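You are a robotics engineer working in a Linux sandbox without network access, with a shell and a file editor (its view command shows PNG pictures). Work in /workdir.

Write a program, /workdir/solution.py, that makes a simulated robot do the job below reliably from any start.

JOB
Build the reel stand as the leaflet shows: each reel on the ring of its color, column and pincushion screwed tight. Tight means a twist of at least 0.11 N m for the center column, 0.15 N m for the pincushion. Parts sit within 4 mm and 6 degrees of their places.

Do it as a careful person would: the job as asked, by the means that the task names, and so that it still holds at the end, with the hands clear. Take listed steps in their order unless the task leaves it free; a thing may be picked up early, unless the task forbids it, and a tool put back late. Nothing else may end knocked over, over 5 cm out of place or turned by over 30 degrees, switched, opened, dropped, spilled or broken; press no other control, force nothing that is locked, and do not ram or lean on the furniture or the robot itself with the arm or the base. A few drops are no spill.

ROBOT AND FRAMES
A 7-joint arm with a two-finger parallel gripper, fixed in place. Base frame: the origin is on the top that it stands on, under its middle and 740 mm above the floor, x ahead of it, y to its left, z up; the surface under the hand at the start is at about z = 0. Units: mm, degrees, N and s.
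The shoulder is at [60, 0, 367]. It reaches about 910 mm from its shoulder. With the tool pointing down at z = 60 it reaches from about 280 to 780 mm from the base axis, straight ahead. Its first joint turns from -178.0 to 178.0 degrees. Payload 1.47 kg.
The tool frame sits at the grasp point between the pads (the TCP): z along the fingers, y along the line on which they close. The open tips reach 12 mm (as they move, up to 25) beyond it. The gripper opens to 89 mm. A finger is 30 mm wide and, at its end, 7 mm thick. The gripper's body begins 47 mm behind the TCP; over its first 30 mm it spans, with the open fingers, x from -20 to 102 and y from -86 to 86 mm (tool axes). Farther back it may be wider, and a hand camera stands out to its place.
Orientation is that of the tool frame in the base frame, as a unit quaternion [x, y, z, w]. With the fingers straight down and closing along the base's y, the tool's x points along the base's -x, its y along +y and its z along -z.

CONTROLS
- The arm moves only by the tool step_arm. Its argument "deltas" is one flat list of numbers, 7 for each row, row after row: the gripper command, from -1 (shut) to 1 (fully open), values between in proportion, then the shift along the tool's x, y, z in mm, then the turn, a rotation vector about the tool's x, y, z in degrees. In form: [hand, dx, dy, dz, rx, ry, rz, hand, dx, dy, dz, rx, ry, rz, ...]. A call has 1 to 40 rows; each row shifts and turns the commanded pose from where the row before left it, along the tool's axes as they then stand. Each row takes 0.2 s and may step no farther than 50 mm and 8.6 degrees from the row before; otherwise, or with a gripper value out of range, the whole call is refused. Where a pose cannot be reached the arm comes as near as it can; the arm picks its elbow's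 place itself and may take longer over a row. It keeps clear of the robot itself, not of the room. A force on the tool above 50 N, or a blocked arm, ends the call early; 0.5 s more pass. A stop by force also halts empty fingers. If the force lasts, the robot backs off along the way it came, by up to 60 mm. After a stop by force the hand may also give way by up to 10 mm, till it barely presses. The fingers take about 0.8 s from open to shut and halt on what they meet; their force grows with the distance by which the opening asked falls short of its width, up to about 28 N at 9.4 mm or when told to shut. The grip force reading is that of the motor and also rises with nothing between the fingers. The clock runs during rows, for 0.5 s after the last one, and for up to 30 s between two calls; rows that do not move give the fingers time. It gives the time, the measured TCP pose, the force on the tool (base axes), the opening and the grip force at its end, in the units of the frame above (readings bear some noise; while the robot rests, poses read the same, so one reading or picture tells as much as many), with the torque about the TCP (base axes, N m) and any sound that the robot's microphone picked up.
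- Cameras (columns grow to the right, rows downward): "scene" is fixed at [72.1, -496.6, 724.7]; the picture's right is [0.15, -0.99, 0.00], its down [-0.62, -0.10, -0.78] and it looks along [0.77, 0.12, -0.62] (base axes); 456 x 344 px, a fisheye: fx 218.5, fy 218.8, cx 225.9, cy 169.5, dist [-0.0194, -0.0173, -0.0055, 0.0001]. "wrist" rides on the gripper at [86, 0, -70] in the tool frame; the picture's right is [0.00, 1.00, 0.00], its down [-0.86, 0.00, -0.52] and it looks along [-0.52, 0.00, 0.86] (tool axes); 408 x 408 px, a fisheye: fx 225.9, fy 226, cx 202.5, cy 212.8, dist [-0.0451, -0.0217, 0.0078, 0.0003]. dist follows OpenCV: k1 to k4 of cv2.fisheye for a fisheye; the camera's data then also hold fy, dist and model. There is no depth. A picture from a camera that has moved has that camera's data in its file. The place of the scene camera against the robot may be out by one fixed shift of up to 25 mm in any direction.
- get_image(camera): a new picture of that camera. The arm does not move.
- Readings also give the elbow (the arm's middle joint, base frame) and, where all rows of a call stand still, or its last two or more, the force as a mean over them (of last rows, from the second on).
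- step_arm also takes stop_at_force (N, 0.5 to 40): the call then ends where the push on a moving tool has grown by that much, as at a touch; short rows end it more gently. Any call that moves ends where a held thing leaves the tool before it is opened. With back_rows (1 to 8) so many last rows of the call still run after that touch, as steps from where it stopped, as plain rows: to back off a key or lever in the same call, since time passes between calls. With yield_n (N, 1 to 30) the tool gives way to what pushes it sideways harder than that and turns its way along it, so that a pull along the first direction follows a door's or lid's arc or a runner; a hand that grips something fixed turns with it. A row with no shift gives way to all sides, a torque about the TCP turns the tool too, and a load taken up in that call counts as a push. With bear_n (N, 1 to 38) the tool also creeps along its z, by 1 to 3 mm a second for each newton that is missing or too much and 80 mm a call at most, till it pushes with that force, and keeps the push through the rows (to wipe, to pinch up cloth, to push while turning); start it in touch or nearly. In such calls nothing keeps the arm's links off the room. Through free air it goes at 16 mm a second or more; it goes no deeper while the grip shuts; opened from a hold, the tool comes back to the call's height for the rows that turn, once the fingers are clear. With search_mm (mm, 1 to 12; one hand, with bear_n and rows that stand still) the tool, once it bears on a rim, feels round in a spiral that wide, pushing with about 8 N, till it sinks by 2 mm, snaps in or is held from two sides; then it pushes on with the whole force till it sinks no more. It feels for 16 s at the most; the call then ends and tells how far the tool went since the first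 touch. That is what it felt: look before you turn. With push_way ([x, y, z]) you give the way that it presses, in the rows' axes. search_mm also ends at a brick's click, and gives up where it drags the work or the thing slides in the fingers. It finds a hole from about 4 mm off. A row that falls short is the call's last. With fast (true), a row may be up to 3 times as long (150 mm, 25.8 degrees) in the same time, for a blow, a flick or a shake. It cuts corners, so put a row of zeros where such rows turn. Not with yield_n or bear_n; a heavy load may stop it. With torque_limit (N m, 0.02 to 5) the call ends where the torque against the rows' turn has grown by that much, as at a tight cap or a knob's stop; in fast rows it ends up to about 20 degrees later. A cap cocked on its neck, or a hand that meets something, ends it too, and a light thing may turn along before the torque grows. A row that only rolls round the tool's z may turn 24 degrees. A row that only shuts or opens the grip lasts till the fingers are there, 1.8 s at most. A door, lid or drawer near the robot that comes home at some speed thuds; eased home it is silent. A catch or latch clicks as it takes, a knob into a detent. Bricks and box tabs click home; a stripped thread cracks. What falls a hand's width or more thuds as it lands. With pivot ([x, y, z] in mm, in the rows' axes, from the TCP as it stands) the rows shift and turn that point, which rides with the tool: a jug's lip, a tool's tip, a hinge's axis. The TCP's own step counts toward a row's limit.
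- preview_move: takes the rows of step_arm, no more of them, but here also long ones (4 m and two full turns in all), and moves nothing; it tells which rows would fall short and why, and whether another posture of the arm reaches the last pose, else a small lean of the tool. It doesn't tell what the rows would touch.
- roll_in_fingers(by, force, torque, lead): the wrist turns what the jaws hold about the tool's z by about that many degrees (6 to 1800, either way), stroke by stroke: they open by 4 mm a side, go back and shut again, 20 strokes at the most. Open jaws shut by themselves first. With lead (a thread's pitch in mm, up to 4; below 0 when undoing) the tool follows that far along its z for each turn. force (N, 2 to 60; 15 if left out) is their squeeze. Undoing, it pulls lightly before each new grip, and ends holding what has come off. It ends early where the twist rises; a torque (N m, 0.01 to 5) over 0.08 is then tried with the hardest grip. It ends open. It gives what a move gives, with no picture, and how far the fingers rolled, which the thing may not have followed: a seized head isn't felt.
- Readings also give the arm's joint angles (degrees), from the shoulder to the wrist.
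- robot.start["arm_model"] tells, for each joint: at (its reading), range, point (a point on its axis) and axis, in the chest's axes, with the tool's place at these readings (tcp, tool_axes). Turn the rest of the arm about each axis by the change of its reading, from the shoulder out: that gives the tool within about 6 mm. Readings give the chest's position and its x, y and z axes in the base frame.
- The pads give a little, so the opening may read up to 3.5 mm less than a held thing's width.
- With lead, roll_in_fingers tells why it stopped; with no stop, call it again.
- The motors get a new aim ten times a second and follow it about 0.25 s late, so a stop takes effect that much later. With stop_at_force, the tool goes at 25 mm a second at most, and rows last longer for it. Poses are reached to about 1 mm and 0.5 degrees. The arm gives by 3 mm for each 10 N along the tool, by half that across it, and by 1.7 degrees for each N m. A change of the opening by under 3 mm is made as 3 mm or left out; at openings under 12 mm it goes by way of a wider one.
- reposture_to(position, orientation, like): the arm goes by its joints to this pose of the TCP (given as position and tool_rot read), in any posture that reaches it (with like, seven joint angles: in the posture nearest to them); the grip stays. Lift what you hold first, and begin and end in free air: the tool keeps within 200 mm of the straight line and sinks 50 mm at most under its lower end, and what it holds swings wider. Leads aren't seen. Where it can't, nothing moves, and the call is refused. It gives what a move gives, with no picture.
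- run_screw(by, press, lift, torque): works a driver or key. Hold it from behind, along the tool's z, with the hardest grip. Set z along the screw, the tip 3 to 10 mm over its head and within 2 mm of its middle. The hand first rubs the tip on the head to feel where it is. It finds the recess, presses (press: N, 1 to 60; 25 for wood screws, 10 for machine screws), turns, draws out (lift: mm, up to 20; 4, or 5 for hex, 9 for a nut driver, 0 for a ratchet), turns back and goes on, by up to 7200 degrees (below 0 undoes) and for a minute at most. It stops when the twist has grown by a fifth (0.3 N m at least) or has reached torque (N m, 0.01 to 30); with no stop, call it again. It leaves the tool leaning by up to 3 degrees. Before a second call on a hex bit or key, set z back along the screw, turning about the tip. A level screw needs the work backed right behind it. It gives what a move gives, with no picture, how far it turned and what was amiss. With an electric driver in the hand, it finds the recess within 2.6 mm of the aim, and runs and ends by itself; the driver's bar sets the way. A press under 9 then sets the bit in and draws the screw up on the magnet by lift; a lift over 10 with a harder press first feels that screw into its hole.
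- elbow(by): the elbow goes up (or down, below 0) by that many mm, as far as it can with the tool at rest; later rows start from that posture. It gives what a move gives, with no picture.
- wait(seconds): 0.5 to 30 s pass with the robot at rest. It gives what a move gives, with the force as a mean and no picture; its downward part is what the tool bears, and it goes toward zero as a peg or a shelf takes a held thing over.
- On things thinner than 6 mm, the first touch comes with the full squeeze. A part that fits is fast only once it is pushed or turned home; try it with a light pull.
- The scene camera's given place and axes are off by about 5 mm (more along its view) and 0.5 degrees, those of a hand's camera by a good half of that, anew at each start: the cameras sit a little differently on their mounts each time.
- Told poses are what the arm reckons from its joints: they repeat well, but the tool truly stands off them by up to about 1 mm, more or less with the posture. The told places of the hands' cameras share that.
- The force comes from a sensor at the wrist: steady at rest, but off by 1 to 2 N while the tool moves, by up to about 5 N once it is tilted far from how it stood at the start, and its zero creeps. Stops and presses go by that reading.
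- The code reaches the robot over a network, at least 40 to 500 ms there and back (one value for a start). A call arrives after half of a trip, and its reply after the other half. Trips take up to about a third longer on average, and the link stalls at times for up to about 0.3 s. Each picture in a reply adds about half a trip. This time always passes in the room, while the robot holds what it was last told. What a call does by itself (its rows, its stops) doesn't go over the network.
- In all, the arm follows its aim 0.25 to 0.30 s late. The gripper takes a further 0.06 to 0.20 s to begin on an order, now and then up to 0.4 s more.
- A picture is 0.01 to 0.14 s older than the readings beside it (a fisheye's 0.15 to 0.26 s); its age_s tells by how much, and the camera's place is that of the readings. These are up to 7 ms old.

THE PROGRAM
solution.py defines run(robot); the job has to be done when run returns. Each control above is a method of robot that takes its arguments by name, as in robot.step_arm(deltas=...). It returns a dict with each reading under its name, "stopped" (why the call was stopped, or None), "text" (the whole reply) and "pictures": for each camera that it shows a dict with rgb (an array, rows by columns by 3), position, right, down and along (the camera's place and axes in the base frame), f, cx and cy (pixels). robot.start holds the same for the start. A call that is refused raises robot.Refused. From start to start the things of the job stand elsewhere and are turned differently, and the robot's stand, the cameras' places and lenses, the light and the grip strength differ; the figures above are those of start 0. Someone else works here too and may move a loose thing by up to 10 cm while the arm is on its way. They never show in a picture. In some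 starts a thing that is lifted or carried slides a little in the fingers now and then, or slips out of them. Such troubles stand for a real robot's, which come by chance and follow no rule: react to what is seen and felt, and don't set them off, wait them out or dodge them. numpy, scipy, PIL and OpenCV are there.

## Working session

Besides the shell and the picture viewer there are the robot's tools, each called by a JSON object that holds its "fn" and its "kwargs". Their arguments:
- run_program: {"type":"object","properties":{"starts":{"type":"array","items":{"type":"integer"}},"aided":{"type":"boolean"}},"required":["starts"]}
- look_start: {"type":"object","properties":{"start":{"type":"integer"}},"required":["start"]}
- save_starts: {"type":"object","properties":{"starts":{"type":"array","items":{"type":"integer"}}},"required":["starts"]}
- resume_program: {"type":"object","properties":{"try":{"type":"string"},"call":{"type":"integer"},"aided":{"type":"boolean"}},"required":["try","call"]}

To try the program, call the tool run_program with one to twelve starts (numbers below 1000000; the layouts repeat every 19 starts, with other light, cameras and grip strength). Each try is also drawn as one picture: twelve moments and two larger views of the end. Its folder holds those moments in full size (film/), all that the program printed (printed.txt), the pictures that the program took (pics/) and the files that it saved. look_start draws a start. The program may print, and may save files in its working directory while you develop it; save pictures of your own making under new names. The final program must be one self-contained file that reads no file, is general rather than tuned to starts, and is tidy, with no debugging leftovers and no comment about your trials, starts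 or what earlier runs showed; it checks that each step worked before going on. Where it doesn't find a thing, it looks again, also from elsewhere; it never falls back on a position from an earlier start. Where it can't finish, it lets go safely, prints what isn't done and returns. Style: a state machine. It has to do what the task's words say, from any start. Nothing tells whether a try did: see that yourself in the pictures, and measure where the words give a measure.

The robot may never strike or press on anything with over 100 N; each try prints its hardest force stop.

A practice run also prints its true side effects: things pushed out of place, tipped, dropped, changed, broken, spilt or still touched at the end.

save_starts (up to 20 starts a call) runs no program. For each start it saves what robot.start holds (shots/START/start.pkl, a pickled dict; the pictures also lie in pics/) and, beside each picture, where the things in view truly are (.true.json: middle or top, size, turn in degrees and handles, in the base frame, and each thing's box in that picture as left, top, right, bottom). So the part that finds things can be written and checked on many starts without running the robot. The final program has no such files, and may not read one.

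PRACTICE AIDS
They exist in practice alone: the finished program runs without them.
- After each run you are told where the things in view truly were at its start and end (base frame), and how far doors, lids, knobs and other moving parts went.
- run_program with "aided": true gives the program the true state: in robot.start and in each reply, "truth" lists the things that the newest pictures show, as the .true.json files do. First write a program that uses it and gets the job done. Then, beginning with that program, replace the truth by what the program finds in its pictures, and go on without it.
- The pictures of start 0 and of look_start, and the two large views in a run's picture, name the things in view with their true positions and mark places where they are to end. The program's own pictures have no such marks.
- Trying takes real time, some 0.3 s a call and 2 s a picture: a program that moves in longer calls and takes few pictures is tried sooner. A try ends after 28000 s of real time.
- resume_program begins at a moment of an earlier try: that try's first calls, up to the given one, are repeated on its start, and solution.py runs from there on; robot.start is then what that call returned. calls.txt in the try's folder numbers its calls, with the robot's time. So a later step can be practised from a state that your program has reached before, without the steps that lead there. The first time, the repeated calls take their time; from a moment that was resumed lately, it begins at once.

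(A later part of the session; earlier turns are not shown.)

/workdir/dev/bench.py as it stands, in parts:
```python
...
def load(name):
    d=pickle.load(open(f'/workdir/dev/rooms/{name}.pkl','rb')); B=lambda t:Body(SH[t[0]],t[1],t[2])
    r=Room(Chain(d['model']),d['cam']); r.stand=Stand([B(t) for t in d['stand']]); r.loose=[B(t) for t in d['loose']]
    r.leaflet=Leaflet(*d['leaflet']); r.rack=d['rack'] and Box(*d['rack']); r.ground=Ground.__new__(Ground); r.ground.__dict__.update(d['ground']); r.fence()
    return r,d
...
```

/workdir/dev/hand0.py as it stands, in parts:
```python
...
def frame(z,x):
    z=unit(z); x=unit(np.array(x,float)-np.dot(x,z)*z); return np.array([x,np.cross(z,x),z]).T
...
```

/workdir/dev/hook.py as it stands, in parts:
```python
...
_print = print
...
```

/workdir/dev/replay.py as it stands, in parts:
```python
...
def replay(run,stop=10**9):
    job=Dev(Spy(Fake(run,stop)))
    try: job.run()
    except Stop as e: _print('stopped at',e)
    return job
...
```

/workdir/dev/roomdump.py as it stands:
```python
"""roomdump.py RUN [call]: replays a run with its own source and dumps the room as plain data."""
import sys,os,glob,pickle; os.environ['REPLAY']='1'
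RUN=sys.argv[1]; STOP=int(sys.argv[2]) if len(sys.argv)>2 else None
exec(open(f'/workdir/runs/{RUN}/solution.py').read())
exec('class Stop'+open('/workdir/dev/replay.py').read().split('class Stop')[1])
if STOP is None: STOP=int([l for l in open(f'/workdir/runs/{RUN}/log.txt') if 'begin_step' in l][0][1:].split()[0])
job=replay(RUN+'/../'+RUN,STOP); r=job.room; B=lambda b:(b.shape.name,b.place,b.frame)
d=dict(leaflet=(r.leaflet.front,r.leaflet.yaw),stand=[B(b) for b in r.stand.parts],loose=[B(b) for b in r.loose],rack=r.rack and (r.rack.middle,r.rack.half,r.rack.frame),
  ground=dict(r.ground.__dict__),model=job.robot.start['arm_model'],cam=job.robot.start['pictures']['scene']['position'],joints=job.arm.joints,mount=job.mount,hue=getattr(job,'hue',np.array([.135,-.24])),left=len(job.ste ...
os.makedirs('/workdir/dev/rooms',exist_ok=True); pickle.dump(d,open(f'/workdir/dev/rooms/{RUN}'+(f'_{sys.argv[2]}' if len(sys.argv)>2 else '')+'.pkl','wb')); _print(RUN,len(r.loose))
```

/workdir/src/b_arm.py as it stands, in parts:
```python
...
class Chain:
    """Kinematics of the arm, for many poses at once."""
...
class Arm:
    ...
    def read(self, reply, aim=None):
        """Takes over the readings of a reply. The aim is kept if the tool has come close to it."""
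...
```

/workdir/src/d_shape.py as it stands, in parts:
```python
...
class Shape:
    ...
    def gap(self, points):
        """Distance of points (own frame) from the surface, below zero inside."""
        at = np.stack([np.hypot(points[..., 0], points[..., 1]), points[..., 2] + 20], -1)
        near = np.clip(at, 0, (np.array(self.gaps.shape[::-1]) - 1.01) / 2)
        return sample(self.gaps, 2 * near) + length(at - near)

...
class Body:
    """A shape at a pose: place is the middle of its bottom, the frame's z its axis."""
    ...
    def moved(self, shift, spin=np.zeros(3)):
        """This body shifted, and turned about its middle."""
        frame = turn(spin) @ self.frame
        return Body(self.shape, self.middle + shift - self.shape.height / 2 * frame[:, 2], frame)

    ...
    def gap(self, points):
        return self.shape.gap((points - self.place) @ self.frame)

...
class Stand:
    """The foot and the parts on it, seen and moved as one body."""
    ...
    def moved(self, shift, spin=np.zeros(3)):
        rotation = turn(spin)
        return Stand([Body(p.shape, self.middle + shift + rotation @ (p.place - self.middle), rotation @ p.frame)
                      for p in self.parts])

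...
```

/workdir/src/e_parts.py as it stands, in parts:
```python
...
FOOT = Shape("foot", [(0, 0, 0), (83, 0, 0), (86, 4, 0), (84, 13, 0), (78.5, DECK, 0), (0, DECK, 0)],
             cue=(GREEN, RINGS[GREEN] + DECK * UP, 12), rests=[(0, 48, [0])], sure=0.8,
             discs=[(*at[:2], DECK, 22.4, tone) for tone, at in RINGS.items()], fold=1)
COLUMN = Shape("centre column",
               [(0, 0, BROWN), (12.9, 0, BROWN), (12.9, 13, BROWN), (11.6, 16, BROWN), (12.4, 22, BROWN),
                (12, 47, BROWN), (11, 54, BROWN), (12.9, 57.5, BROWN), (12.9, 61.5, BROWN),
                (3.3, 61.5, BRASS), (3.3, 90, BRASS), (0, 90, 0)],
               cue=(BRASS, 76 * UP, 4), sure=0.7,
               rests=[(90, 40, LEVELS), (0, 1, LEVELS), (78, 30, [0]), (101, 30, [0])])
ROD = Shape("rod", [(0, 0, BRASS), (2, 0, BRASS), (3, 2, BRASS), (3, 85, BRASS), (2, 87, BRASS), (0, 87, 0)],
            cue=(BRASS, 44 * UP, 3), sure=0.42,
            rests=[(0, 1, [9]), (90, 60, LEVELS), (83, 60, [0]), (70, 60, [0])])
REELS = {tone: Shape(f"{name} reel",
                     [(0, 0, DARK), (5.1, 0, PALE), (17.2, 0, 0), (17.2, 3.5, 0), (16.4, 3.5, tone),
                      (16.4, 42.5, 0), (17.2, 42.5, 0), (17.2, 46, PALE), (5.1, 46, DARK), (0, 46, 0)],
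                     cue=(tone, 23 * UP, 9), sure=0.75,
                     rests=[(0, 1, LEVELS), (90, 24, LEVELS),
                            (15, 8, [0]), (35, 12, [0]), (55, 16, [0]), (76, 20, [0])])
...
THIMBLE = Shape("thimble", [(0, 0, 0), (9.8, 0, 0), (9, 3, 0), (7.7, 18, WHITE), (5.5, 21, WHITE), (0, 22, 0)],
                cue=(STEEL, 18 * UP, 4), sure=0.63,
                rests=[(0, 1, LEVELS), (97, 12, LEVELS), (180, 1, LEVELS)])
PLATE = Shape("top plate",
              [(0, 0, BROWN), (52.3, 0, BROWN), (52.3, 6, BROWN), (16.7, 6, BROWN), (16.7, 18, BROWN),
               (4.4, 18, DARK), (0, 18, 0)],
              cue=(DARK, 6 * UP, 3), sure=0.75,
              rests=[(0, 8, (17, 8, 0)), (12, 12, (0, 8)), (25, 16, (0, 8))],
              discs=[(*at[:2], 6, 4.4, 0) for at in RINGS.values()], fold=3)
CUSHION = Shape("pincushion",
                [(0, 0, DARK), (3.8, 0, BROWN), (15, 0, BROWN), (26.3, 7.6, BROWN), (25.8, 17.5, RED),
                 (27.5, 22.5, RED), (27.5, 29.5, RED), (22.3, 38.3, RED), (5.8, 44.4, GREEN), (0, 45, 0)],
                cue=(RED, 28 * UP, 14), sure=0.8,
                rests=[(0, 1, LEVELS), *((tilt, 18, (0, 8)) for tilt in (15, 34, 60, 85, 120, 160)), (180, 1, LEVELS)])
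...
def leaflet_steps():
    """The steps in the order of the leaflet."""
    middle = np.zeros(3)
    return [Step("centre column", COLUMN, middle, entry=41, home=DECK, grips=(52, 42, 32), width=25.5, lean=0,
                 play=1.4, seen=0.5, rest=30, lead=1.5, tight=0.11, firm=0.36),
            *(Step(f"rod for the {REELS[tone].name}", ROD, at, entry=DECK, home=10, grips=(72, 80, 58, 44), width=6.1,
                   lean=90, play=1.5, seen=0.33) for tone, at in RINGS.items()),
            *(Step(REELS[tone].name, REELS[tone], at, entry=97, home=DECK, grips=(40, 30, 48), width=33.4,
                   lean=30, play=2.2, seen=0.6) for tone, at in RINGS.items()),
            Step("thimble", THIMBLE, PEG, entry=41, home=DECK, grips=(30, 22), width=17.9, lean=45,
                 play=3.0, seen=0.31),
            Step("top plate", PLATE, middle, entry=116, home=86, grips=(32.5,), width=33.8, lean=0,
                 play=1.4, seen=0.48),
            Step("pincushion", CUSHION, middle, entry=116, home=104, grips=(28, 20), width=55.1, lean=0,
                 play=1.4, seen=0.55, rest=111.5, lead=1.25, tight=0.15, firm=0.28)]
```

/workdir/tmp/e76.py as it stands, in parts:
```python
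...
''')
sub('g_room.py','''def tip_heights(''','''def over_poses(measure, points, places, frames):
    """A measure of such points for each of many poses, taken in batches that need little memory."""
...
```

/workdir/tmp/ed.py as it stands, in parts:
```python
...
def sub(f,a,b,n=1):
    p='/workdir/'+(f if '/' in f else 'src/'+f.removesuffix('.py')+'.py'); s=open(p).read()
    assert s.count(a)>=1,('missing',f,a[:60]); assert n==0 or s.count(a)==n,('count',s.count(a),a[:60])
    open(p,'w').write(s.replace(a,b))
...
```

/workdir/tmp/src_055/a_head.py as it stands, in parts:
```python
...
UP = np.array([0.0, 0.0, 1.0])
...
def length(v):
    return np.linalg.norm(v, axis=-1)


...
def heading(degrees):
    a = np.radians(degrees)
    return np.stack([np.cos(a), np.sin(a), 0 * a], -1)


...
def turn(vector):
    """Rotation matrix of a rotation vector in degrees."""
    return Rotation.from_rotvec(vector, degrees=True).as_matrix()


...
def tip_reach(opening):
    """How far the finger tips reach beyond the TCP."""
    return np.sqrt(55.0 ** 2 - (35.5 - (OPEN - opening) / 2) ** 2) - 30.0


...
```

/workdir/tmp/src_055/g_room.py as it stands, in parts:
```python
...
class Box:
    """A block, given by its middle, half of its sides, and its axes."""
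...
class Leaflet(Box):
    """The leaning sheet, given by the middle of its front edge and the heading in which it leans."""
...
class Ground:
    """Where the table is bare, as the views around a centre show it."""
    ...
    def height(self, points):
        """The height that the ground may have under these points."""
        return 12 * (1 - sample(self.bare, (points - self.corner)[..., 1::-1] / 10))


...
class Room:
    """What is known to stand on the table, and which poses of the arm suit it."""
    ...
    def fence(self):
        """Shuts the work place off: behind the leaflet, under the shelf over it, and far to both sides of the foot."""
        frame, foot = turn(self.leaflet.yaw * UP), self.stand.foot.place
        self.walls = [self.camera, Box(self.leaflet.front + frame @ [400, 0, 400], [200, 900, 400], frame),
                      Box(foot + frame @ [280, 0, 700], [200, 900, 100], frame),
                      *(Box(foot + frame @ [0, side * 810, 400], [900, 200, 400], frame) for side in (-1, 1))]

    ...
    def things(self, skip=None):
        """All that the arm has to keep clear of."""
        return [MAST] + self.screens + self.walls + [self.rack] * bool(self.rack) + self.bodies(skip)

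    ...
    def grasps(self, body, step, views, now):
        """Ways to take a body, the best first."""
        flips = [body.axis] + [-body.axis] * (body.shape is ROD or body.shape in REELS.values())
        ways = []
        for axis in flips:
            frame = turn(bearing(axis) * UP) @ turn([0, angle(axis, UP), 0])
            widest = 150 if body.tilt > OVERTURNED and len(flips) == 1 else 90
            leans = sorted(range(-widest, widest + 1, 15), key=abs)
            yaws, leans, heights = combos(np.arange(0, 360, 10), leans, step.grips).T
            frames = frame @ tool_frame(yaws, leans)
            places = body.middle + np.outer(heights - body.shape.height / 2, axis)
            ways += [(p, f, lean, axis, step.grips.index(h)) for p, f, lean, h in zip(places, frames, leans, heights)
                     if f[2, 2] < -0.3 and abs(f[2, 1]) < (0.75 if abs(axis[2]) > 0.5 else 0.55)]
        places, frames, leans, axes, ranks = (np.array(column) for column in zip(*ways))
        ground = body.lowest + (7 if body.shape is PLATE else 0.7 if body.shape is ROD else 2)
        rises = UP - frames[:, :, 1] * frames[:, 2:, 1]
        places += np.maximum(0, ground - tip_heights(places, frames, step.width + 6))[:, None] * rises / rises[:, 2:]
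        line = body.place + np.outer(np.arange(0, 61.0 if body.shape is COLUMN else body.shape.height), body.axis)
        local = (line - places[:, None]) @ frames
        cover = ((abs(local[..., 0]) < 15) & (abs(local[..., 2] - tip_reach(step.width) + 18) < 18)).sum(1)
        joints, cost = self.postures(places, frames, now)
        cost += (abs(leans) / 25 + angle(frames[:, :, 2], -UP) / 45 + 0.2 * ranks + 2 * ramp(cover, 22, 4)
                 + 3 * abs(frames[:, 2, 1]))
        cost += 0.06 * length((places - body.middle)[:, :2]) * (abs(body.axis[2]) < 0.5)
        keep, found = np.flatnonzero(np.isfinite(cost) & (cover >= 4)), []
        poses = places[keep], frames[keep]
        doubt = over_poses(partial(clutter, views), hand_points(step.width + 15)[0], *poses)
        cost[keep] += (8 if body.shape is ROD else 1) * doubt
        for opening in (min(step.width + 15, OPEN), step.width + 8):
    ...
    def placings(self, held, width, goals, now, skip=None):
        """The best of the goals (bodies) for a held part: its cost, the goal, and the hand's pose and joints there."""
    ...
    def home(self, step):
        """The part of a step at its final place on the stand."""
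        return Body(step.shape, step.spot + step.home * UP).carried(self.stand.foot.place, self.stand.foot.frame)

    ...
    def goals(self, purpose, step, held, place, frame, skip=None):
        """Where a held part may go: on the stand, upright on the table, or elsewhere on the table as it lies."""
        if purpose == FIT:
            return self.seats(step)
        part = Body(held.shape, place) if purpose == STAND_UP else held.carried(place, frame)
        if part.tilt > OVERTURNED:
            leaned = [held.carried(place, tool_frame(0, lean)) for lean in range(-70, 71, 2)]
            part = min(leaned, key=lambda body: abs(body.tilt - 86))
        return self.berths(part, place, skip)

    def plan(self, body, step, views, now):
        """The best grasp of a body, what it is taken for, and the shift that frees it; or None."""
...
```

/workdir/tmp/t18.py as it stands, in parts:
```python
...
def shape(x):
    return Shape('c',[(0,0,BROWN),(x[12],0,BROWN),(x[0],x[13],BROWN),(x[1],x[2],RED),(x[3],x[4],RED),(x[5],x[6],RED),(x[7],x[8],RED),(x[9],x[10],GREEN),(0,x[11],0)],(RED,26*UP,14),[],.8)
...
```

```bash
cd /workdir; export OMP_NUM_THREADS=1; (for r in 160 161 163 164; do python3 dev/roomdump.py 059_start$r; done) & (for r in 165 166 167 169; do python3 dev/roomdump.py 059_start$r; done); wait; cat > dev/plans.py <<'EOF'
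exec(open('/workdir/dev/replay.py').read())
SH = {s.name: s for s in [FOOT, COLUMN, ROD, THIMBLE, PLATE, CUSHION, *REELS.values()]}; B = lambda t: Body(SH[t[0]], t[1], t[2])
def room_of(run, name):
    d=pickle.load(open(f'/workdir/dev/rooms/{run}.pkl','rb')); r=Room(Chain(d['model']),d['cam'])
    r.stand = Stand([B(t) for t in d['stand']]); r.leaflet = Leaflet(*d['leaflet']); r.rack = d['rack'] and Box(*d['rack']); r.ground = Ground.__new__(Ground); r.ground.__dict__.update(d['ground']); r.fence()
    steps=leaflet_steps(); k=[s.name for s in steps].index(name)
    r.stand=Stand(r.stand.parts+[r.home(s) for s in steps[:k]]); r.loose=[B(t) for t in d['loose'] if SH[t[0]] in [s.shape for s in steps[k+1:]]]
    return r,steps[k],d
def random_body(r,shape,tilt,rng):
    foot=r.stand.foot
    while 1:
        p=foot.place+foot.frame@[rng.uniform(-200,200),rng.uniform(-400,400),0]
        b=Body(shape,p,turn(rng.uniform(0,360)*UP)@turn([0,tilt,0])); b=b.moved(-b.lowest*UP); pts=b.place+shape.rims[:,0]@b.frame.T
        if r.ground.height(pts).max()<6 and min(t.gap(pts).min() for t in r.things())>0 and 200<length(p[:2])<760 and (p-r.leaflet.front)@heading(r.leaflet.yaw)<60: return b
EOF
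cat > tmp/t98.py <<'EOF'
exec(open('/workdir/dev/plans.py').read())
from collections import Counter
tilt=float(sys.argv[1]); rng=np.random.default_rng(1); C=Counter(); clutter=lambda views,points: np.zeros(len(points)); D=[]; t0=time.time()
for run in (160,161,163,164,165,166,167,169):
    r,step,d=room_of(f'059_start{run}','thimble')
    for _ in range(10):
        b=random_body(r,THIMBLE,tilt,rng); p=r.plan(b,step,[],d['joints'])
        if not p: C[None]+=1; D.append(f"{run}{b.middle[:2].round()} r{length(b.middle[:2]):.0f} gap{min(t.gap(b.middle) for t in r.things()):.0f}"); continue
        g=p[0]; line=g.held.place+np.outer(np.arange(22),g.held.axis); depth=np.minimum(15-abs(line[:,0]),tip_reach(step.width)-line[:,2]).max()
        C[p[1],int(abs(g.lean)),bool(depth>3.5)]+=1
_print(tilt,dict(C),round(time.time()-t0)); _print('  ',D)
EOF
python3 tmp/t98.py 97 & python3 tmp/t98.py 180; wait
```

```text
stopped at 58 reposture_to
059_start165 10
stopped at 48 reposture_to
059_start160 10
stopped at 51 reposture_to
059_start161 10
stopped at 56 reposture_to
059_start166 10
stopped at 49 reposture_to
059_start167 10
stopped at 56 reposture_to
059_start163 10
stopped at 50 reposture_to
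059_start169 10
stopped at 51 reposture_to
059_start164 10
97.0 {(0, 45, False): 2, (2, 90, False): 17, (2, 90, True): 44, None: 15, (2, 60, True): 1, (2, 75, False): 1} 105
   ['161[ 356. -379.] r520 gap17', '161[  27. -429.] r429 gap35', '163[401. -57.] r405 gap15', '163[262. -20.] r263 gap28', '163[446. -33.] r448 gap24', '164[ 184. -124.] r221 gap74', '165[ 353. -477.] r593 gap39', '165[ 446. -200.] r488 gap18', '165[ 165. -159.] r229 gap52', '166[101. 219.] r241 gap44', '167[108. 183.] r213 gap59', '167[387. 172.] r424 gap39', '167[124. 216.] r249 gap59', '169[480. -70.] r486 gap24', '169[224.   3.] r224 gap86']
180.0 {(2, 120, True): 42, None: 38} 184
   ['160[ 190. -161.] r249 gap72', '160[ 559. -465.] r727 gap114', '160[ 108. -191.] r219 gap65', '160[ 470. -391.] r611 gap58', '161[ 230. -145.] r272 gap82', '161[ 406. -384.] r559 gap45', '161[ 349. -387.] r522 gap25', '161[ 244. -155.] r289 gap67', '163[ 395. -123.] r414 gap36', '163[248.  31.] r250 gap28', '163[398. -67.] r404 gap24', '163[269. 139.] r303 gap54', '164[ 168. -127.] r211 gap63', '164[ 365. -340.] r499 gap19', '164[-104. -234.] r256 gap75', '164[ 212. -167.] r270 gap47', '164[ 190. -133.] r231 gap75', '164[ 253. -125.] r282 gap72', '164[ 373. -333.] r500 gap22', '165[ 421. -192.] r463 gap13', '165[ 347. -467.] r582 gap28', '165[ 289. -103.] r307 gap115', '165[ 500. -460.] r679 gap121', '165[ 176. -159.] r237 gap45', '166[100. 218.] r240 gap46', '166[355. 570.] r671 gap68', '166[ 94. 184.] r207 gap56', '166[283. 135.] r314 gap24', '166[109. 212.] r238 gap37', '166[356. 204.] r410 gap43', '166[191. 111.] r221 gap41', '167[184. 192.] r266 gap44', '167[121. 194.] r229 gap56', '167[366. 325.] r489 gap13', '167[119. 180.] r216 gap56', '169[ 386. -149.] r414 gap65', '169[251.  59.] r258 gap72', '169[ 353.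 -120.] r373 gap42']
```

```bash
cd /workdir/tmp; export OMP_NUM_THREADS=1; cat > e1.py <<'EOF'
from ed import *
sub('e_parts.py','grips=(30, 22), width=17.9','grips=(30, 22, 14, 6), width=17.9',1)
sub('g_room.py','''widest = 150 if''','''widest = 180 if''',1)
sub('g_room.py','''        cover = ((abs(local[..., 0]) < 15) & (abs(local[..., 2] - tip_reach(step.width) + 18) < 18)).sum(1)
''','''        inside = np.minimum(15 - abs(local[..., 0]), 18 - abs(local[..., 2] - tip_reach(step.width) + 18))
        cover = (inside > 0).sum(1) * (inside.max(1) > step.width / 5)      # the length of its axis between the pads
''',1)
EOF
python3 e1.py; cd ..; python3 tmp/t98.py 97 & python3 tmp/t98.py 180; wait
```

```text
97.0 {(2, 90, True): 55, None: 21, (2, 75, True): 3, (2, 60, True): 1} 104
   ['160[ 119. -193.] r226 gap66', '161[ 356. -379.] r520 gap17', '161[  27. -429.] r429 gap35', '163[ 406. -125.] r424 gap27', '163[401. -57.] r405 gap15', '163[262. -20.] r263 gap28', '163[446. -33.] r448 gap24', '164[ 201. -164.] r260 gap55', '164[ 184. -124.] r221 gap74', '165[ 353. -477.] r593 gap39', '165[ 446. -200.] r488 gap18', '165[ 165. -159.] r229 gap52', '165[ 389. -436.] r584 gap61', '166[101. 219.] r241 gap44', '166[354. 215.] r414 gap40', '167[108. 183.] r213 gap59', '167[387. 172.] r424 gap39', '167[124. 216.] r249 gap59', '169[480. -70.] r486 gap24', '169[ 391. -193.] r436 gap34', '169[224.   3.] r224 gap86']
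180.0 {(2, 120, True): 42, None: 38} 532
   ['160[ 190. -161.] r249 gap72', '160[ 559. -465.] r727 gap114', '160[ 108. -191.] r219 gap65', '160[ 470. -391.] r611 gap58', '161[ 230. -145.] r272 gap82', '161[ 406. -384.] r559 gap45', '161[ 349. -387.] r522 gap25', '161[ 244. -155.] r289 gap67', '163[ 395. -123.] r414 gap36', '163[248.  31.] r250 gap28', '163[398. -67.] r404 gap24', '163[269. 139.] r303 gap54', '164[ 168. -127.] r211 gap63', '164[ 365. -340.] r499 gap19', '164[-104. -234.] r256 gap75', '164[ 212. -167.] r270 gap47', '164[ 190. -133.] r231 gap75', '164[ 253. -125.] r282 gap72', '164[ 373. -333.] r500 gap22', '165[ 421. -192.] r463 gap13', '165[ 347. -467.] r582 gap28', '165[ 289. -103.] r307 gap115', '165[ 500. -460.] r679 gap121', '165[ 176. -159.] r237 gap45', '166[100. 218.] r240 gap46', '166[355. 570.] r671 gap68', '166[ 94. 184.] r207 gap56', '166[283. 135.] r314 gap24', '166[109. 212.] r238 gap37', '166[356. 204.] r410 gap43', '166[191. 111.] r221 gap41', '167[184. 192.] r266 gap44', '167[121. 194.] r229 gap56', '167[366. 325.] r489 gap13', '167[119. 180.] r216 gap56', '169[ 386. -149.] r414 gap65', '169[251.  59.] r258 gap72', '169[ 353. -120.] r373 gap42']
```

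```bash
cd /workdir/tmp; export OMP_NUM_THREADS=1; cat > e1.py <<'EOF'
from ed import *
sub('g_room.py','''for lean in range(-70, 71, 2)]''','''for lean in range(56, -35, -2)]''',1)
EOF
python3 e1.py; cd ..; cat > tmp/t99.py <<'EOF'
exec(open('/workdir/dev/plans.py').read())
clutter=lambda views,points: np.zeros(len(points)); rng=np.random.default_rng(1)
for run in (160,161,163,164,165,166,167,169):
    r,step,d=room_of(f'059_start{run}','thimble'); out=[]
    for _ in range(2):
        b=random_body(r,THIMBLE,97,rng); step.pickups=0; p=r.plan(b,step,[],d['joints'])
        if not p: continue
        g=p[0]; c,goal,*_=r.placings(g.held,step.width,r.goals(p[1],step,g.held,g.place,g.frame),d['joints']); step.pickups=1
        goal=goal.moved(-goal.lowest*UP); q=r.plan(goal,step,[],d['joints'])
        if not q: out.append(None); continue
        g=q[0]; line=g.held.place+np.outer(np.arange(22),g.held.axis); ins=np.minimum(15-abs(line[:,0]),tip_reach(step.width)-line[:,2])
        out.append((goal.middle[:2].round().tolist(),q[1],float(g.lean),round(float(ins.max()),1),int(ins.argmax()),int((ins>0).sum())))
    _print(run,out)
EOF
python3 tmp/t99.py & python3 tmp/t98.py 180; wait
```

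```text
160 [([560.0, -100.0], 0, -45.0, 3.8, 20, 7), ([600.0, -120.0], 0, -45.0, 3.8, 20, 7)]
161 [([589.0, -160.0], 0, -45.0, 3.8, 20, 7), ([429.0, -440.0], 2, -90.0, 4.7, 21, 22)]
163 [([421.0, 336.0], 0, -45.0, 3.8, 20, 7), ([421.0, 336.0], 0, -45.0, 3.8, 20, 7)]
164 [([600.0, -140.0], 0, -45.0, 3.8, 20, 7), ([540.0, -100.0], 0, -45.0, 3.8, 20, 7)]
165 [([601.0, -121.0], 0, -45.0, 3.8, 20, 7), ([541.0, -161.0], 0, -45.0, 3.8, 20, 7)]
166 [([110.0, 550.0], 2, -90.0, 4.7, 21, 22)]
167 [([100.0, 499.0], 0, -45.0, 3.8, 20, 7), ([100.0, 499.0], 0, -45.0, 3.8, 20, 7)]
169 [([576.0, 340.0], 0, -45.0, 3.8, 20, 7)]
180.0 {(2, 165, True): 69, (2, 150, True): 2, (2, 180, True): 2, None: 7} 552
   ['165[ 421. -192.] r463 gap13', '166[100. 218.] r240 gap46', '166[ 94. 184.] r207 gap56', '166[109. 212.] r238 gap37', '167[121. 194.] r229 gap56', '167[366. 325.] r489 gap13', '167[119. 180.] r216 gap56']
```

```bash
cd /workdir; grep -h "^  held\|^  part\|## DROP\|## OK" runs/059_start169/log.txt runs/059_start161/log.txt runs/059_start168/log.txt | cut -c1-120 | head -50; grep -l "thimble" runs/0[45]*/log.txt | xargs grep -h -A3 "pick thimble" | grep "held" | awk '{ if ($0 !~ / 0\.[0-9]+ w/) print }' | cut -c1-100 | head -30
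```

```text
  part [ 195.6 -118.1   19. ] T[-0.4  0.9  0. ] tilt 0/0
  held [ 9.8  0.  18.7] 29.50 w 18.70 purpose 0 [-35.   8.  -0. 161. -11.  40.  -4.]
## DROP thimble [407.  47.] after 0 failures 29 calls
  part [342.6  94.7  11. ] T[-0.4  0.7  0. ] tilt 0/0
  held [-0.1  0.  18.3] 0.10 w 17.90 purpose 0 [  21.   11.   -1.  163.    4.    6. -104.]
## DROP thimble [606. 233.] after 1 failures 37 calls
  part [601.1 247.3  19. ] T[ 0.1 -1.7  0. ] tilt 0/0
  held [-0.3  0.  19.5] 0.30 w 17.90 purpose 0 [ 24.  45.   1.  96.  -1.  39. -95.]
## DROP thimble [573.  12.] after 1 failures 39 calls
  part [573.3  20.2  11. ] T[0.3 0.2 0. ] tilt 0/0
  held [ 0.6  0.  19.3] 0.10 w 17.90 purpose 0 [  3.  35.  -1. 118.   0.  28.  52.]
## DROP thimble [ 328. -165.] after 1 failures 40 calls
  part [ 323.6 -142.3   17.5] T[-0.4 -0.3  0.5] tilt 97/96
  part [ 289.7 -142.5   16.5] T[-0.3 -0.5 -0.5] tilt 97/96
  part [ 301.1 -149.4   17. ] T[-0.9 -0.4 -0. ] tilt 97/98
  held [ 8.3  0.  25. ] 90.10 w 18.50 purpose 2 [-24.  10.  -3. 156. -15.  25. 105.]
  part [476.  381.2   9.5] T[0.  0.2 0.5] tilt 97/98
  held [-4.9  0.  27.4] 45.00 w 16.10 purpose 0 [ 36.  52.   5. 134.  -3. -58.  -5.]
## OK thimble after 2 failures 134 calls
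  part [  94.6 -226.8   19. ] T[-0.4  1.2  0. ] tilt 0/0
  held [ 5.2  0.  19.2] 15.00 w 18.00 purpose 0 [-76.   4.  -2. 166. -30.  22. -19.]
## DROP thimble [ 601. -181.] after 0 failures 29 calls
  part [ 568.3 -157.6   11.5] T[-0.7 -0.6  0.5] tilt 180/180
  held [-15.   0.   8.] 120.20 w 20.00 purpose 2 [ 11.  63. -13.  79. -37.  79. 142.]
  part [544.8 -44.5  11. ] T[-1.2 -0.5  0. ] tilt 180/180
  held [-14.9   0.    7.4] 120.20 w 19.10 purpose 2 [ 21.  60. -12. 140.  24. -72.  20.]
  part [566.3   2.4  10. ] T[-0.7 -0.6 -1. ] tilt 180/180
  held [-15.    0.    8.1] 120.00 w 19.70 purpose 2 [ -1.  60.   1. 137.   0. -77.  -1.]
  part [604.8  -1.   10.5] T[-1.2 -1.  -0.5] tilt 180/180
  held [-14.2   0.    9.2] 120.00 w 19.10 purpose 2 [ -1.  60.   1. 131.   0. -70.  -1.]
  part [555.3   0.9   8.5] T[-0.7 -0.1 -0.5] tilt 97/96
  held [-4.4  0.  27.2] 45.00 w 16.50 purpose 0 [-10.  52.   5. 145.  -7. -68.  -8.]
## DROP thimble [ 500. -266.] after 1 failures 219 calls
  part [ 434.3 -279.7   10.5] T[-0.7 -0.7 -0.5] tilt 180/180
  part [ 455.3 -280.2   11.5] T[-1.7 -0.2  0.5] tilt 180/180
  part [ 451.8 -257.2   10. ] T[-1.2 -0.2 -1. ] tilt 180/180
  part [ 448.8 -281.7   11. ] T[-1.2  0.3  0. ] tilt 180/180
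  part [ 453.8 -258.2   11.5] T[-1.2 -0.2  0.5] tilt 180/180
  part [ 450.8 -282.2   11.5] T[-1.2 -0.2  0.5] tilt 180/180
  part [ 456.3 -259.7   11.5] T[-0.7  0.3  0.5] tilt 180/180
  part [ 444.8 -281.2   11. ] T[-1.2 -0.2  0. ] tilt 180/180
  part [ 456.3 -262.7   11. ] T[-1.7  0.3  0. ] tilt 180/180
  part [ 445.3 -285.2   10.5] T[-0.7 -0.2 -0.5] tilt 180/180
  part [219.1  44.8  19. ] T[ 0.1 -0.2  0. ] tilt 0/0
  held [10.1  0.  17.4] 29.90 w 19.20 purpose 0 [ 22.   7.   2. 164. -14.  39.  -4.]
## DROP thimble [351. 210.] after 0 failures 30 calls
  part [215.2 162.8   8.5] T[-0.8 -0.2 -0.5] tilt 97/96
  held [-9.1  0.  24.2] 90.30 w 18.20 purpose 2 [ 54.   7.  -6. 166. -18.  19.  42.]
  part [ 60.4 500.    9.5] T[-0.6  0.   0.5] tilt 97/96
  held [-4.5  0.  28.1] 45.40 w 16.00 purpose 0 [ 11.  71.  56. 143.   1. -20. -91.]
  held [ 4.8  0.  18.2] 14.90 w 18.80 purpose 1 [-80.   2.   4. 169.  23.  23.  14.]
  held [ 4.9  0.  17.6] 15.10 w 18.80 purpose 0 [-91.  31.  -1. 122.  -0.  42.  -3.]
  held [ 9.7  0.  17.6] 30.00 w 18.80 purpose 0 [-31.   3.   0. 164. -18.  42.  -8.]
  held [10.2  0.  18.5] 29.90 w 18.90 purpose 1 [ -1.   2.   1. 172.  -3.  36.  -1.]
  held [10.   0.  17.5] 29.90 w 19.20 purpose 0 [ 22.   7.   1. 164.  -9.  39.  -3.]
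  held [10.   0.  17.2] 30.10 w 18.80 purpose 0 [-36.   9.  -1. 160.  -8.  40.  -3.]
  held [ 4.9  0.  19. ] 14.90 w 18.00 purpose 0 [-15.   1.   2. 171.   1.  23.   0.]
  held [ 9.6  0.  17.9] 29.70 w 18.40 purpose 1 [-88.   6.  -4. 162.  10.  41.   3.]
  held [13.4  0.  12.8] 44.50 w 17.60 purpose 0 [-94.  43.   3. 104.   3.  73.   6.]
  held [ 4.9  0.  18.9] 15.00 w 18.40 purpose 0 [-63.   5.  -4. 165. -23.  23. -16.]
  held [ 9.6  0.  18. ] 30.00 w 18.70 purpose 0 [-32.   8.  -1. 162. -20.  39.  -7.]
  held [ 9.5  0.  17.9] 30.00 w 19.30 purpose 0 [-32.   4.  -1. 164. -16.  42.  -7.]
  held [ 4.8  0.  17.3] 15.10 w 18.50 purpose 0 [-65.   4.  -1. 167. -22.  23. -13.]
  held [ 9.9  0.  18.2] 30.10 w 18.30 purpose 1 [  2.   1.   0. 172.  -7.  36.  -1.]
  held [ 9.9  0.  18.5] 30.00 w 18.40 purpose 1 [ -0.   2.   1. 172.  -4.  36.  -1.]
  held [ 9.7  0.  17.4] 30.00 w 18.90 purpose 0 [ 20.   8.   2. 163.  -7.  39.  -2.]
  held [ 9.8  0.  17.2] 29.90 w 19.10 purpose 0 [ 18.   7.   2. 164.  -9.  39.  -3.]
  held [ 9.9  0.  18.1] 30.00 w 18.80 purpose 0 [-33.   8.  -3. 161.  -9.  40.  -4.]
  held [ 4.7  0.  18. ] 14.90 w 18.40 purpose 0 [-69.   4.  -2. 171.   2.   6.   2.]
  held [ 4.4  0.  17.5] 14.80 w 18.40 purpose 0 [ -9.   1.  -1. 171. -23.  22. -12.]
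  held [ 9.6  0.  17. ] 30.00 w 19.10 purpose 1 [-85.   7.  -4. 162.   8.  41.   2.]
  held [ 9.5  0.  16.8] 30.10 w 19.40 purpose 0 [-89.  36.  -1. 114.   4.  60.   3.]
  held [ 9.8  0.  18. ] 29.80 w 19.20 purpose 0 [-32.   5.  -1. 162. -16.  43.  -8.]
  held [ 4.9  0.  18.2] 14.90 w 18.30 purpose 0 [-73.   4.  -3. 167. -32.  22. -19.]
  held [10.1  0.  17.5] 29.90 w 19.20 purpose 0 [-29.   3.   0. 165. -20.  41.  -8.]
  held [ 5.2  0.  18.2] 15.30 w 18.80 purpose 0 [-64.   5.  -2. 165. -24.  24. -16.]
  held [ 9.3  0.  18.2] 29.80 w 19.10 purpose 0 [-33.   9.  -1. 161. -18.  39.  -7.]
  held [ 9.3  0.  18.3] 29.90 w 18.70 purpose 0 [-90.   7.  -1. 162.  37.  31.   1.]
  held [ 4.8  0.  18.2] 14.90 w 17.90 purpose 0 [-66.   3.  -0. 168. -27.  22. -16.]
  held [10.3  0.  18.2] 29.60 w 18.70 purpose 1 [  0.   2.   1. 172.  -5.  36.  -1.]
```

```bash
cd /workdir; python3 tmp/t91.py; sed -i 's/grips=(30, 22, 14, 6)/grips=(30, 22, 12, 3)/' src/e_parts.py; ./build.sh; echo "DROPS = dict(steps=['thimble'], n=2, cap=400, fit=True)" >> solution.py
```

```text
survey 55 inside 55 top 50 true [0.   0.32 0.52 0.6  0.63] false [0.18 0.48 0.52 0.68] cls wrong 0 err [1.3 2.  2.5] cpu 1.5
seek 232 inside 106 top 89 true [0.   0.   0.42 0.62 0.7 ] false [0.46 0.6  0.68 0.83] cls wrong 0 err [1.  2.2 4.2] cpu 2.6
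locate 463 inside 220 top 214 true [0.   0.55 0.61 0.65 0.7 ] false [0.33 0.44 0.48 0.66] cls wrong 0 err [1.1 1.8 3.8] cpu 2.0
```

{"fn": "run_program", "kwargs": {"starts": [170,171,172,173,174,175,176,177], "aided": true}}

```text
start 170: the program ran to its end; ended at 890 s after 491 calls; force stops 0; side effects: none; picture: runs/060_start170/film.png
truly, at the start (base frame, mm): brass rod middle [678.0, -332.0, 52.0], turned 6.0 degrees; cotton reel middle [621.0, -226.0, 31.0], turned -75.0 degrees; brass rod middle [629.0, -337.0, 52.0], turned 6.0 degrees; cotton reel middle [511.0, -336.0, 23.0], turned -88.0 degrees; brass rod middle [579.0, -342.0, 52.0], turned 6.0 degrees; cotton reel middle [708.0, -278.0, 31.0], turned -140.0 degrees; top plate middle [94.0, -315.0, 26.0], turned -176.0 degrees; thimble middle [139.0, -240.0, 19.0], turned 4.0 degrees; center column middle [183.0, -367.0, 21.0], turned 4.0 degrees; pincushion middle [206.0, -263.0, 31.0], turned 4.0 degrees; stand foot middle [380.0, -280.0, 21.0], turned 180.0 degrees; reel board middle [625.0, -297.0, 16.0], turned -174.0 degrees; top parts board middle [139.0, -312.0, 9.0], turned -176.0 degrees
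truly, at the end (base frame, mm): brass rod middle [678.0, -332.0, 52.0], turned 6.0 degrees; cotton reel middle [621.0, -226.0, 31.0], turned -75.0 degrees; brass rod middle [629.0, -337.0, 52.0], turned 6.0 degrees; cotton reel middle [511.0, -336.0, 23.0], turned -88.0 degrees; top plate middle [94.0, -315.0, 26.0], turned -176.0 degrees; thimble middle [380.0, -216.0, 37.0], turned 30.0 degrees; center column middle [182.0, -367.0, 21.0], turned 3.0 degrees; pincushion middle [206.0, -263.0, 31.0], turned 4.0 degrees; stand foot middle [380.0, -280.0, 21.0], turned 180.0 degrees; reel board middle [625.0, -297.0, 16.0], turned -174.0 degrees; top parts board middle [139.0, -312.0, 9.0], turned -176.0 degrees; small neck band middle [697.0, -450.0, 2.0], its own corners [[618.0, -415.0, 1.0], [617.0, -481.0, 1.0], [618.0, -484.0, 2.0], [618.0, -418.0, 3.0]], 56% lying open; stand leaflet middle [113.0, -554.0, 133.0], turned -177.0 degrees
The reel stand is built.

start 171: the program ran to its end; ended at 416 s after 279 calls; force stops 0; side effects: none; picture: runs/060_start171/film.png
truly, at the start (base frame, mm): brass rod middle [332.0, -134.0, 52.0], turned 91.0 degrees; cotton reel middle [260.0, -130.0, 31.0], turned 16.0 degrees; brass rod middle [333.0, -184.0, 52.0], turned 91.0 degrees; cotton reel middle [267.0, -272.0, 31.0], turned -14.0 degrees; brass rod middle [334.0, -234.0, 52.0], turned 91.0 degrees; cotton reel middle [166.0, -140.0, 23.0], turned 74.0 degrees; top plate middle [287.0, -709.0, 26.0], turned -95.0 degrees; thimble middle [220.0, -653.0, 19.0], turned 85.0 degrees; center column middle [405.0, -541.0, 13.0], turned 12.0 degrees; pincushion middle [253.0, -590.0, 31.0], turned 85.0 degrees; stand foot middle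 [280.0, -420.0, 21.0], turned -90.0 degrees; reel board middle [293.0, -185.0, 16.0], turned -89.0 degrees; top parts board middle [291.0, -664.0, 9.0], turned -95.0 degrees
truly, at the end (base frame, mm): brass rod middle [332.0, -134.0, 52.0], turned 91.0 degrees; cotton reel middle [260.0, -130.0, 31.0], turned 16.0 degrees; brass rod middle [333.0, -184.0, 52.0], turned 91.0 degrees; cotton reel middle [267.0, -272.0, 31.0], turned -14.0 degrees; brass rod middle [334.0, -234.0, 52.0], turned 91.0 degrees; cotton reel middle [166.0, -140.0, 23.0], turned 74.0 degrees; top plate middle [287.0, -709.0, 26.0], turned -95.0 degrees; thimble middle [213.0, -420.0, 37.0], turned -149.0 degrees; center column middle [405.0, -541.0, 13.0], turned 12.0 degrees; pincushion middle [253.0, -590.0, 31.0], turned 85.0 degrees; stand foot middle [280.0, -420.0, 21.0], turned -90.0 degrees; top parts board middle [291.0, -664.0, 9.0], turned -95.0 degrees; stand leaflet middle [521.0, -605.0, 133.0], turned -92.0 degrees; reel board middle [293.0, -185.0, 16.0], turned -89.0 degrees
The reel stand is built.

start 172: the program ran to its end; ended at 689 s after 486 calls; force stops 0; side effects: none; picture: runs/060_start172/film.png
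truly, at the start (base frame, mm): brass rod middle [700.0, 233.0, 52.0], turned 45.0 degrees; cotton reel middle [641.0, 364.0, 23.0], turned 175.0 degrees; brass rod middle [665.0, 198.0, 52.0], turned 45.0 degrees; cotton reel middle [755.0, 211.0, 23.0], turned -109.0 degrees; brass rod middle [629.0, 162.0, 52.0], turned 45.0 degrees; cotton reel middle [708.0, 319.0, 27.0], turned 179.0 degrees; top plate middle [280.0, -124.0, 26.0], turned -126.0 degrees; thimble middle [251.0, -41.0, 19.0], turned 54.0 degrees; center column middle [363.0, -216.0, 13.0], turned 138.0 degrees; pincushion middle [311.0, -4.0, 31.0], turned 54.0 degrees; stand foot middle [467.0, 71.0, 21.0], turned -135.0 degrees; reel board middle [636.0, 226.0, 16.0], turned -135.0 degrees
truly, at the end (base frame, mm): brass rod middle [700.0, 233.0, 52.0], turned 45.0 degrees; cotton reel middle [641.0, 364.0, 23.0], turned 175.0 degrees; brass rod middle [665.0, 198.0, 52.0], turned 45.0 degrees; cotton reel middle [755.0, 211.0, 23.0], turned -109.0 degrees; brass rod middle [629.0, 162.0, 52.0], turned 45.0 degrees; cotton reel middle [708.0, 319.0, 27.0], turned 179.0 degrees; top plate middle [280.0, -124.0, 26.0], turned -126.0 degrees; thimble middle [646.0, 30.0, 9.0], turned -105.0 degrees; center column middle [355.0, -211.0, 13.0], turned 139.0 degrees; pincushion middle [311.0, -4.0, 31.0], turned 54.0 degrees; stand foot middle [467.0, 71.0, 21.0], turned -135.0 degrees; reel board middle [636.0, 226.0, 16.0], turned -135.0 degrees; small neck band middle [812.0, 175.0, 2.0], its own corners [[731.0, 143.0, 1.0], [777.0, 96.0, 1.0], [780.0, 95.0, 2.0], [732.0, 141.0, 3.0]], 56% lying open; stand leaflet middle [466.0, -309.0, 133.0], turned -136.0 degrees; top parts board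 middle [307.0, -87.0, 9.0], turned -126.0 degrees
The reel stand is built.

start 173: the program ran to its end; ended at 815 s after 505 calls; force stops 0; side effects: none; picture: runs/060_start173/film.png
truly, at the start (base frame, mm): brass rod middle [523.0, 127.0, 52.0], turned 45.0 degrees; cotton reel middle [513.0, 246.0, 23.0], turned 37.0 degrees; brass rod middle [488.0, 92.0, 52.0], turned 45.0 degrees; cotton reel middle [318.0, 102.0, 23.0], turned 134.0 degrees; brass rod middle [453.0, 56.0, 52.0], turned 45.0 degrees; cotton reel middle [572.0, 203.0, 23.0], turned 173.0 degrees; top plate middle [105.0, -245.0, 26.0], turned -132.0 degrees; center column middle [241.0, -294.0, 13.0], turned 126.0 degrees; pincushion middle [150.0, -129.0, 31.0], turned 48.0 degrees; small neck band middle [635.0, 69.0, 2.0], its own corners [[554.0, 37.0, 1.0], [600.0, -10.0, 1.0], [603.0, -11.0, 2.0], [555.0, 35.0, 3.0]], 56% lying open; reel board middle [460.0, 120.0, 16.0], turned -135.0 degrees; stand foot middle [290.0, -35.0, 21.0], turned -135.0 degrees; stand leaflet middle [307.0, -398.0, 133.0], turned -131.0 degrees
truly, at the end (base frame, mm): cotton reel middle [514.0, 247.0, 23.0], turned 35.0 degrees; cotton reel middle [318.0, 102.0, 23.0], turned 134.0 degrees; cotton reel middle [572.0, 203.0, 23.0], turned 173.0 degrees; top plate middle [105.0, -245.0, 26.0], turned -132.0 degrees; thimble middle [391.0, 364.0, 9.0], turned -46.0 degrees; center column middle [241.0, -294.0, 13.0], turned 126.0 degrees; pincushion middle [150.0, -129.0, 31.0], turned 48.0 degrees; grey cardigan middle [639.0, 363.0, 28.0], its own corners (two of the hem, then the upper outer ends) [[697.0, 410.0, 3.0], [633.0, 258.0, 3.0], [600.0, 326.0, 5.0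], [600.0, 405.0, 2.0]], the middle of its top edge [699.0, 342.0, 2.0], 16% lying open; reel board middle [460.0, 120.0, 16.0], turned -135.0 degrees; small neck band middle [635.0, 69.0, 2.0], its own corners [[554.0, 37.0, 1.0], [600.0, -10.0, 1.0], [603.0, -11.0, 2.0], [555.0, 35.0, 3.0]], 56% lying open; stand foot middle [290.0, -35.0, 21.0], turned -135.0 degrees
The reel stand is built.

start 174: the program ran to its end; ended at 1085 s after 617 calls; force stops 0; side effects: none; picture: runs/060_start174/film.png
truly, at the start (base frame, mm): brass rod middle [615.0, 187.0, 52.0], turned 41.0 degrees; cotton reel middle [460.0, 271.0, 23.0], turned 23.0 degrees; brass rod middle [578.0, 154.0, 52.0], turned 41.0 degrees; cotton reel middle [508.0, 155.0, 31.0], turned -27.0 degrees; brass rod middle [540.0, 121.0, 52.0], turned 41.0 degrees; cotton reel middle [506.0, 337.0, 23.0], turned 56.0 degrees; top plate middle [173.0, -180.0, 26.0], turned -135.0 degrees; thimble middle [158.0, -94.0, 19.0], turned 45.0 degrees; center column middle [321.0, -119.0, 21.0], turned 174.0 degrees; pincushion middle [223.0, -67.0, 31.0], turned 45.0 degrees; stand leaflet middle [432.0, -287.0, 133.0], turned -140.0 degrees; top parts board middle [205.0, -149.0, 9.0], turned -135.0 degrees; stand foot middle [361.0, 35.0, 21.0], turned -135.0 degrees
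truly, at the end (base frame, mm): brass rod middle [615.0, 187.0, 52.0], turned 41.0 degrees; cotton reel middle [460.0, 271.0, 23.0], turned 23.0 degrees; brass rod middle [578.0, 154.0, 52.0], turned 41.0 degrees; cotton reel middle [508.0, 155.0, 31.0], turned -27.0 degrees; brass rod middle [540.0, 121.0, 52.0], turned 41.0 degrees; cotton reel middle [506.0, 337.0, 23.0], turned 56.0 degrees; top plate middle [173.0, -187.0, 26.0], turned -137.0 degrees; thimble middle [629.0, 114.0, 11.0], turned 72.0 degrees; center column middle [321.0, -119.0, 21.0], turned 174.0 degrees; pincushion middle [223.0, -67.0, 31.0], turned 45.0 degrees; reel board middle [551.0, 184.0, 16.0], turned -139.0 degrees; small neck band middle [706.0, 139.0, 2.0], its own corners [[625.0, 108.0, 1.0], [671.0, 61.0, 1.0], [673.0, 60.0, 2.0], [626.0, 106.0, 2.0]], 56% lying open; grey cardigan middle [710.0, 434.0, 28.0], its own corners (two of the hem, then the upper outer ends) [[768.0, 481.0, 3.0], [704.0, 328.0, 3.0], [670.0, 396.0, 5.0], [671.0, 475.0, 2.0]], the middle of its top edge [770.0, 413.0, 2.0], 16% lying open; stand foot middle [361.0, 35.0, 21.0], turned -135.0 degrees
The reel stand is built.

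start 175: the program ran to its end; ended at 651 s after 433 calls; force stops 0; side effects: none; picture: runs/060_start175/film.png
truly, at the start (base frame, mm): brass rod middle [618.0, -338.0, 52.0], turned -1.0 degrees; cotton reel middle [601.0, -181.0, 23.0], turned 60.0 degrees; brass rod middle [568.0, -337.0, 52.0], turned -1.0 degrees; cotton reel middle [456.0, -268.0, 23.0], turned -23.0 degrees; brass rod middle [518.0, -337.0, 52.0], turned -1.0 degrees; cotton reel middle [693.0, -283.0, 17.0], turned 98.0 degrees; top plate middle [56.0, -296.0, 26.0], turned -178.0 degrees; thimble middle [104.0, -223.0, 19.0], turned 2.0 degrees; center column middle [158.0, -410.0, 13.0], turned -63.0 degrees; pincushion middle [170.0, -248.0, 31.0], turned 2.0 degrees; stand foot middle [330.0, -280.0, 21.0], turned 180.0 degrees; reel board middle [569.0, -297.0, 16.0], turned 179.0 degrees; stand leaflet middle [125.0, -539.0, 133.0], turned -180.0 degrees; top parts board middle [101.0, -295.0, 9.0], turned -178.0 degrees
truly, at the end (base frame, mm): cotton reel middle [601.0, -181.0, 23.0], turned 60.0 degrees; cotton reel middle [456.0, -268.0, 23.0], turned -23.0 degrees; cotton reel middle [693.0, -283.0, 17.0], turned 98.0 degrees; top plate middle [56.0, -296.0, 26.0], turned -178.0 degrees; thimble middle [331.0, -216.0, 37.0], turned 15.0 degrees; center column middle [158.0, -410.0, 13.0], turned -63.0 degrees; pincushion middle [170.0, -248.0, 31.0], turned 2.0 degrees; stand foot middle [330.0, -280.0, 21.0], turned 180.0 degrees; reel board middle [569.0, -297.0, 16.0], turned 179.0 degrees; stand leaflet middle [125.0, -539.0, 133.0], turned -180.0 degrees; top parts board middle [101.0, -295.0, 9.0], turned -178.0 degrees; small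 neck band middle [647.0, -450.0, 2.0], its own corners [[568.0, -415.0, 1.0], [567.0, -481.0, 1.0], [568.0, -484.0, 2.0], [568.0, -418.0, 3.0]], 56% lying open
The reel stand is built.

start 176: the program ran to its end; ended at 733 s after 482 calls; force stops 0; side effects: none; picture: runs/060_start176/film.png
truly, at the start (base frame, mm): brass rod middle [559.0, 92.0, 52.0], turned 45.0 degrees; cotton reel middle [418.0, 141.0, 27.0], turned 162.0 degrees; brass rod middle [523.0, 56.0, 52.0], turned 45.0 degrees; cotton reel middle [625.0, 46.0, 19.0], turned -127.0 degrees; brass rod middle [488.0, 21.0, 52.0], turned 45.0 degrees; cotton reel middle [585.0, 188.0, 23.0], turned 85.0 degrees; top plate middle [138.0, -286.0, 26.0], turned -135.0 degrees; thimble middle [122.0, -200.0, 19.0], turned 45.0 degrees; center column middle [231.0, -381.0, 13.0], turned -70.0 degrees; pincushion middle [187.0, -173.0, 31.0], turned 45.0 degrees; reel board middle [495.0, 85.0, 16.0], turned -135.0 degrees; stand foot middle [325.0, -71.0, 21.0], turned -135.0 degrees; small neck band middle [671.0, 33.0, 2.0], its own corners [[590.0, 2.0, 1.0], [636.0, -46.0, 1.0], [639.0, -47.0, 2.0], [591.0, -1.0, 3.0]], 56% lying open; grey cardigan middle [674.0, 328.0, 28.0], its own corners (two of the hem, then the upper outer ends) [[733.0, 375.0, 3.0], [668.0, 222.0, 3.0], [635.0, 290.0, 5.0], [636.0, 369.0, 2.0]], the middle of its top edge [735.0, 307.0, 2.0], 16% lying open
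truly, at the end (base frame, mm): brass rod middle [559.0, 92.0, 52.0], turned 45.0 degrees; cotton reel middle [418.0, 141.0, 27.0], turned 162.0 degrees; brass rod middle [523.0, 56.0, 52.0], turned 45.0 degrees; cotton reel middle [625.0, 46.0, 19.0], turned -127.0 degrees; brass rod middle [488.0, 21.0, 52.0], turned 45.0 degrees; cotton reel middle [585.0, 188.0, 23.0], turned 85.0 degrees; top plate middle [138.0, -286.0, 26.0], turned -135.0 degrees; thimble middle [525.0, 309.0, 9.0], turned 124.0 degrees; center column middle [231.0, -381.0, 13.0], turned -70.0 degrees; pincushion middle [187.0, -173.0, 31.0], turned 45.0 degrees; grey cardigan middle [674.0, 328.0, 28.0], its own corners (two of the hem, then the upper outer ends) [[733.0, 375.0, 3.0], [668.0, 222.0, 3.0], [635.0, 290.0, 5.0], [636.0, 369.0, 2.0]], the middle of its top edge [735.0, 307.0, 2.0], 16% lying open; reel board middle [495.0, 85.0, 16.0], turned -135.0 degrees; small neck band middle [671.0, 33.0, 2.0], its own corners [[590.0, 2.0, 1.0], [636.0, -46.0, 1.0], [639.0, -47.0, 2.0], [591.0, -1.0, 3.0]], 56% lying open
The reel stand is built.

start 177: the program ran to its end; ended at 392 s after 288 calls; force stops 0; side effects: none; picture: runs/060_start177/film.png
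truly, at the start (base frame, mm): brass rod middle [660.0, -330.0, 52.0], turned 0.0 degrees; cotton reel middle [748.0, -171.0, 23.0], turned 149.0 degrees; brass rod middle [610.0, -330.0, 52.0], turned 0.0 degrees; cotton reel middle [527.0, -196.0, 23.0], turned 165.0 degrees; brass rod middle [560.0, -330.0, 52.0], turned 0.0 degrees; cotton reel middle [748.0, -276.0, 23.0], turned -179.0 degrees; top plate middle [92.0, -287.0, 26.0], turned 179.0 degrees; thimble middle [142.0, -216.0, 19.0], turned -1.0 degrees; center column middle [221.0, -413.0, 13.0], turned -74.0 degrees; pincushion middle [207.0, -243.0, 31.0], turned -1.0 degrees; stand foot middle [380.0, -280.0, 21.0], turned 180.0 degrees; reel board middle [610.0, -290.0, 16.0], turned 180.0 degrees; top parts board middle [137.0, -287.0, 9.0], turned 179.0 degrees
truly, at the end (base frame, mm): brass rod middle [660.0, -330.0, 52.0], turned 0.0 degrees; cotton reel middle [527.0, -196.0, 23.0], turned 166.0 degrees; brass rod middle [560.0, -330.0, 52.0], turned 0.0 degrees; top plate middle [92.0, -287.0, 26.0], turned 179.0 degrees; thimble middle [380.0, -215.0, 37.0], turned -90.0 degrees; center column middle [221.0, -413.0, 13.0], turned -74.0 degrees; pincushion middle [207.0, -243.0, 31.0], turned -1.0 degrees; stand foot middle [380.0, -280.0, 21.0], turned 180.0 degrees; reel board middle [610.0, -290.0, 16.0], turned 180.0 degrees; stand leaflet middle [194.0, -556.0, 133.0], turned 177.0 degrees; small neck band middle [697.0, -450.0, 2.0], its own corners [[618.0, -415.0, 1.0], [617.0, -481.0, 1.0], [618.0, -484.0, 2.0], [618.0, -418.0, 3.0]], 56% lying open; top parts board middle [137.0, -287.0, 9.0], turned 179.0 degrees
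The reel stand is built.
```

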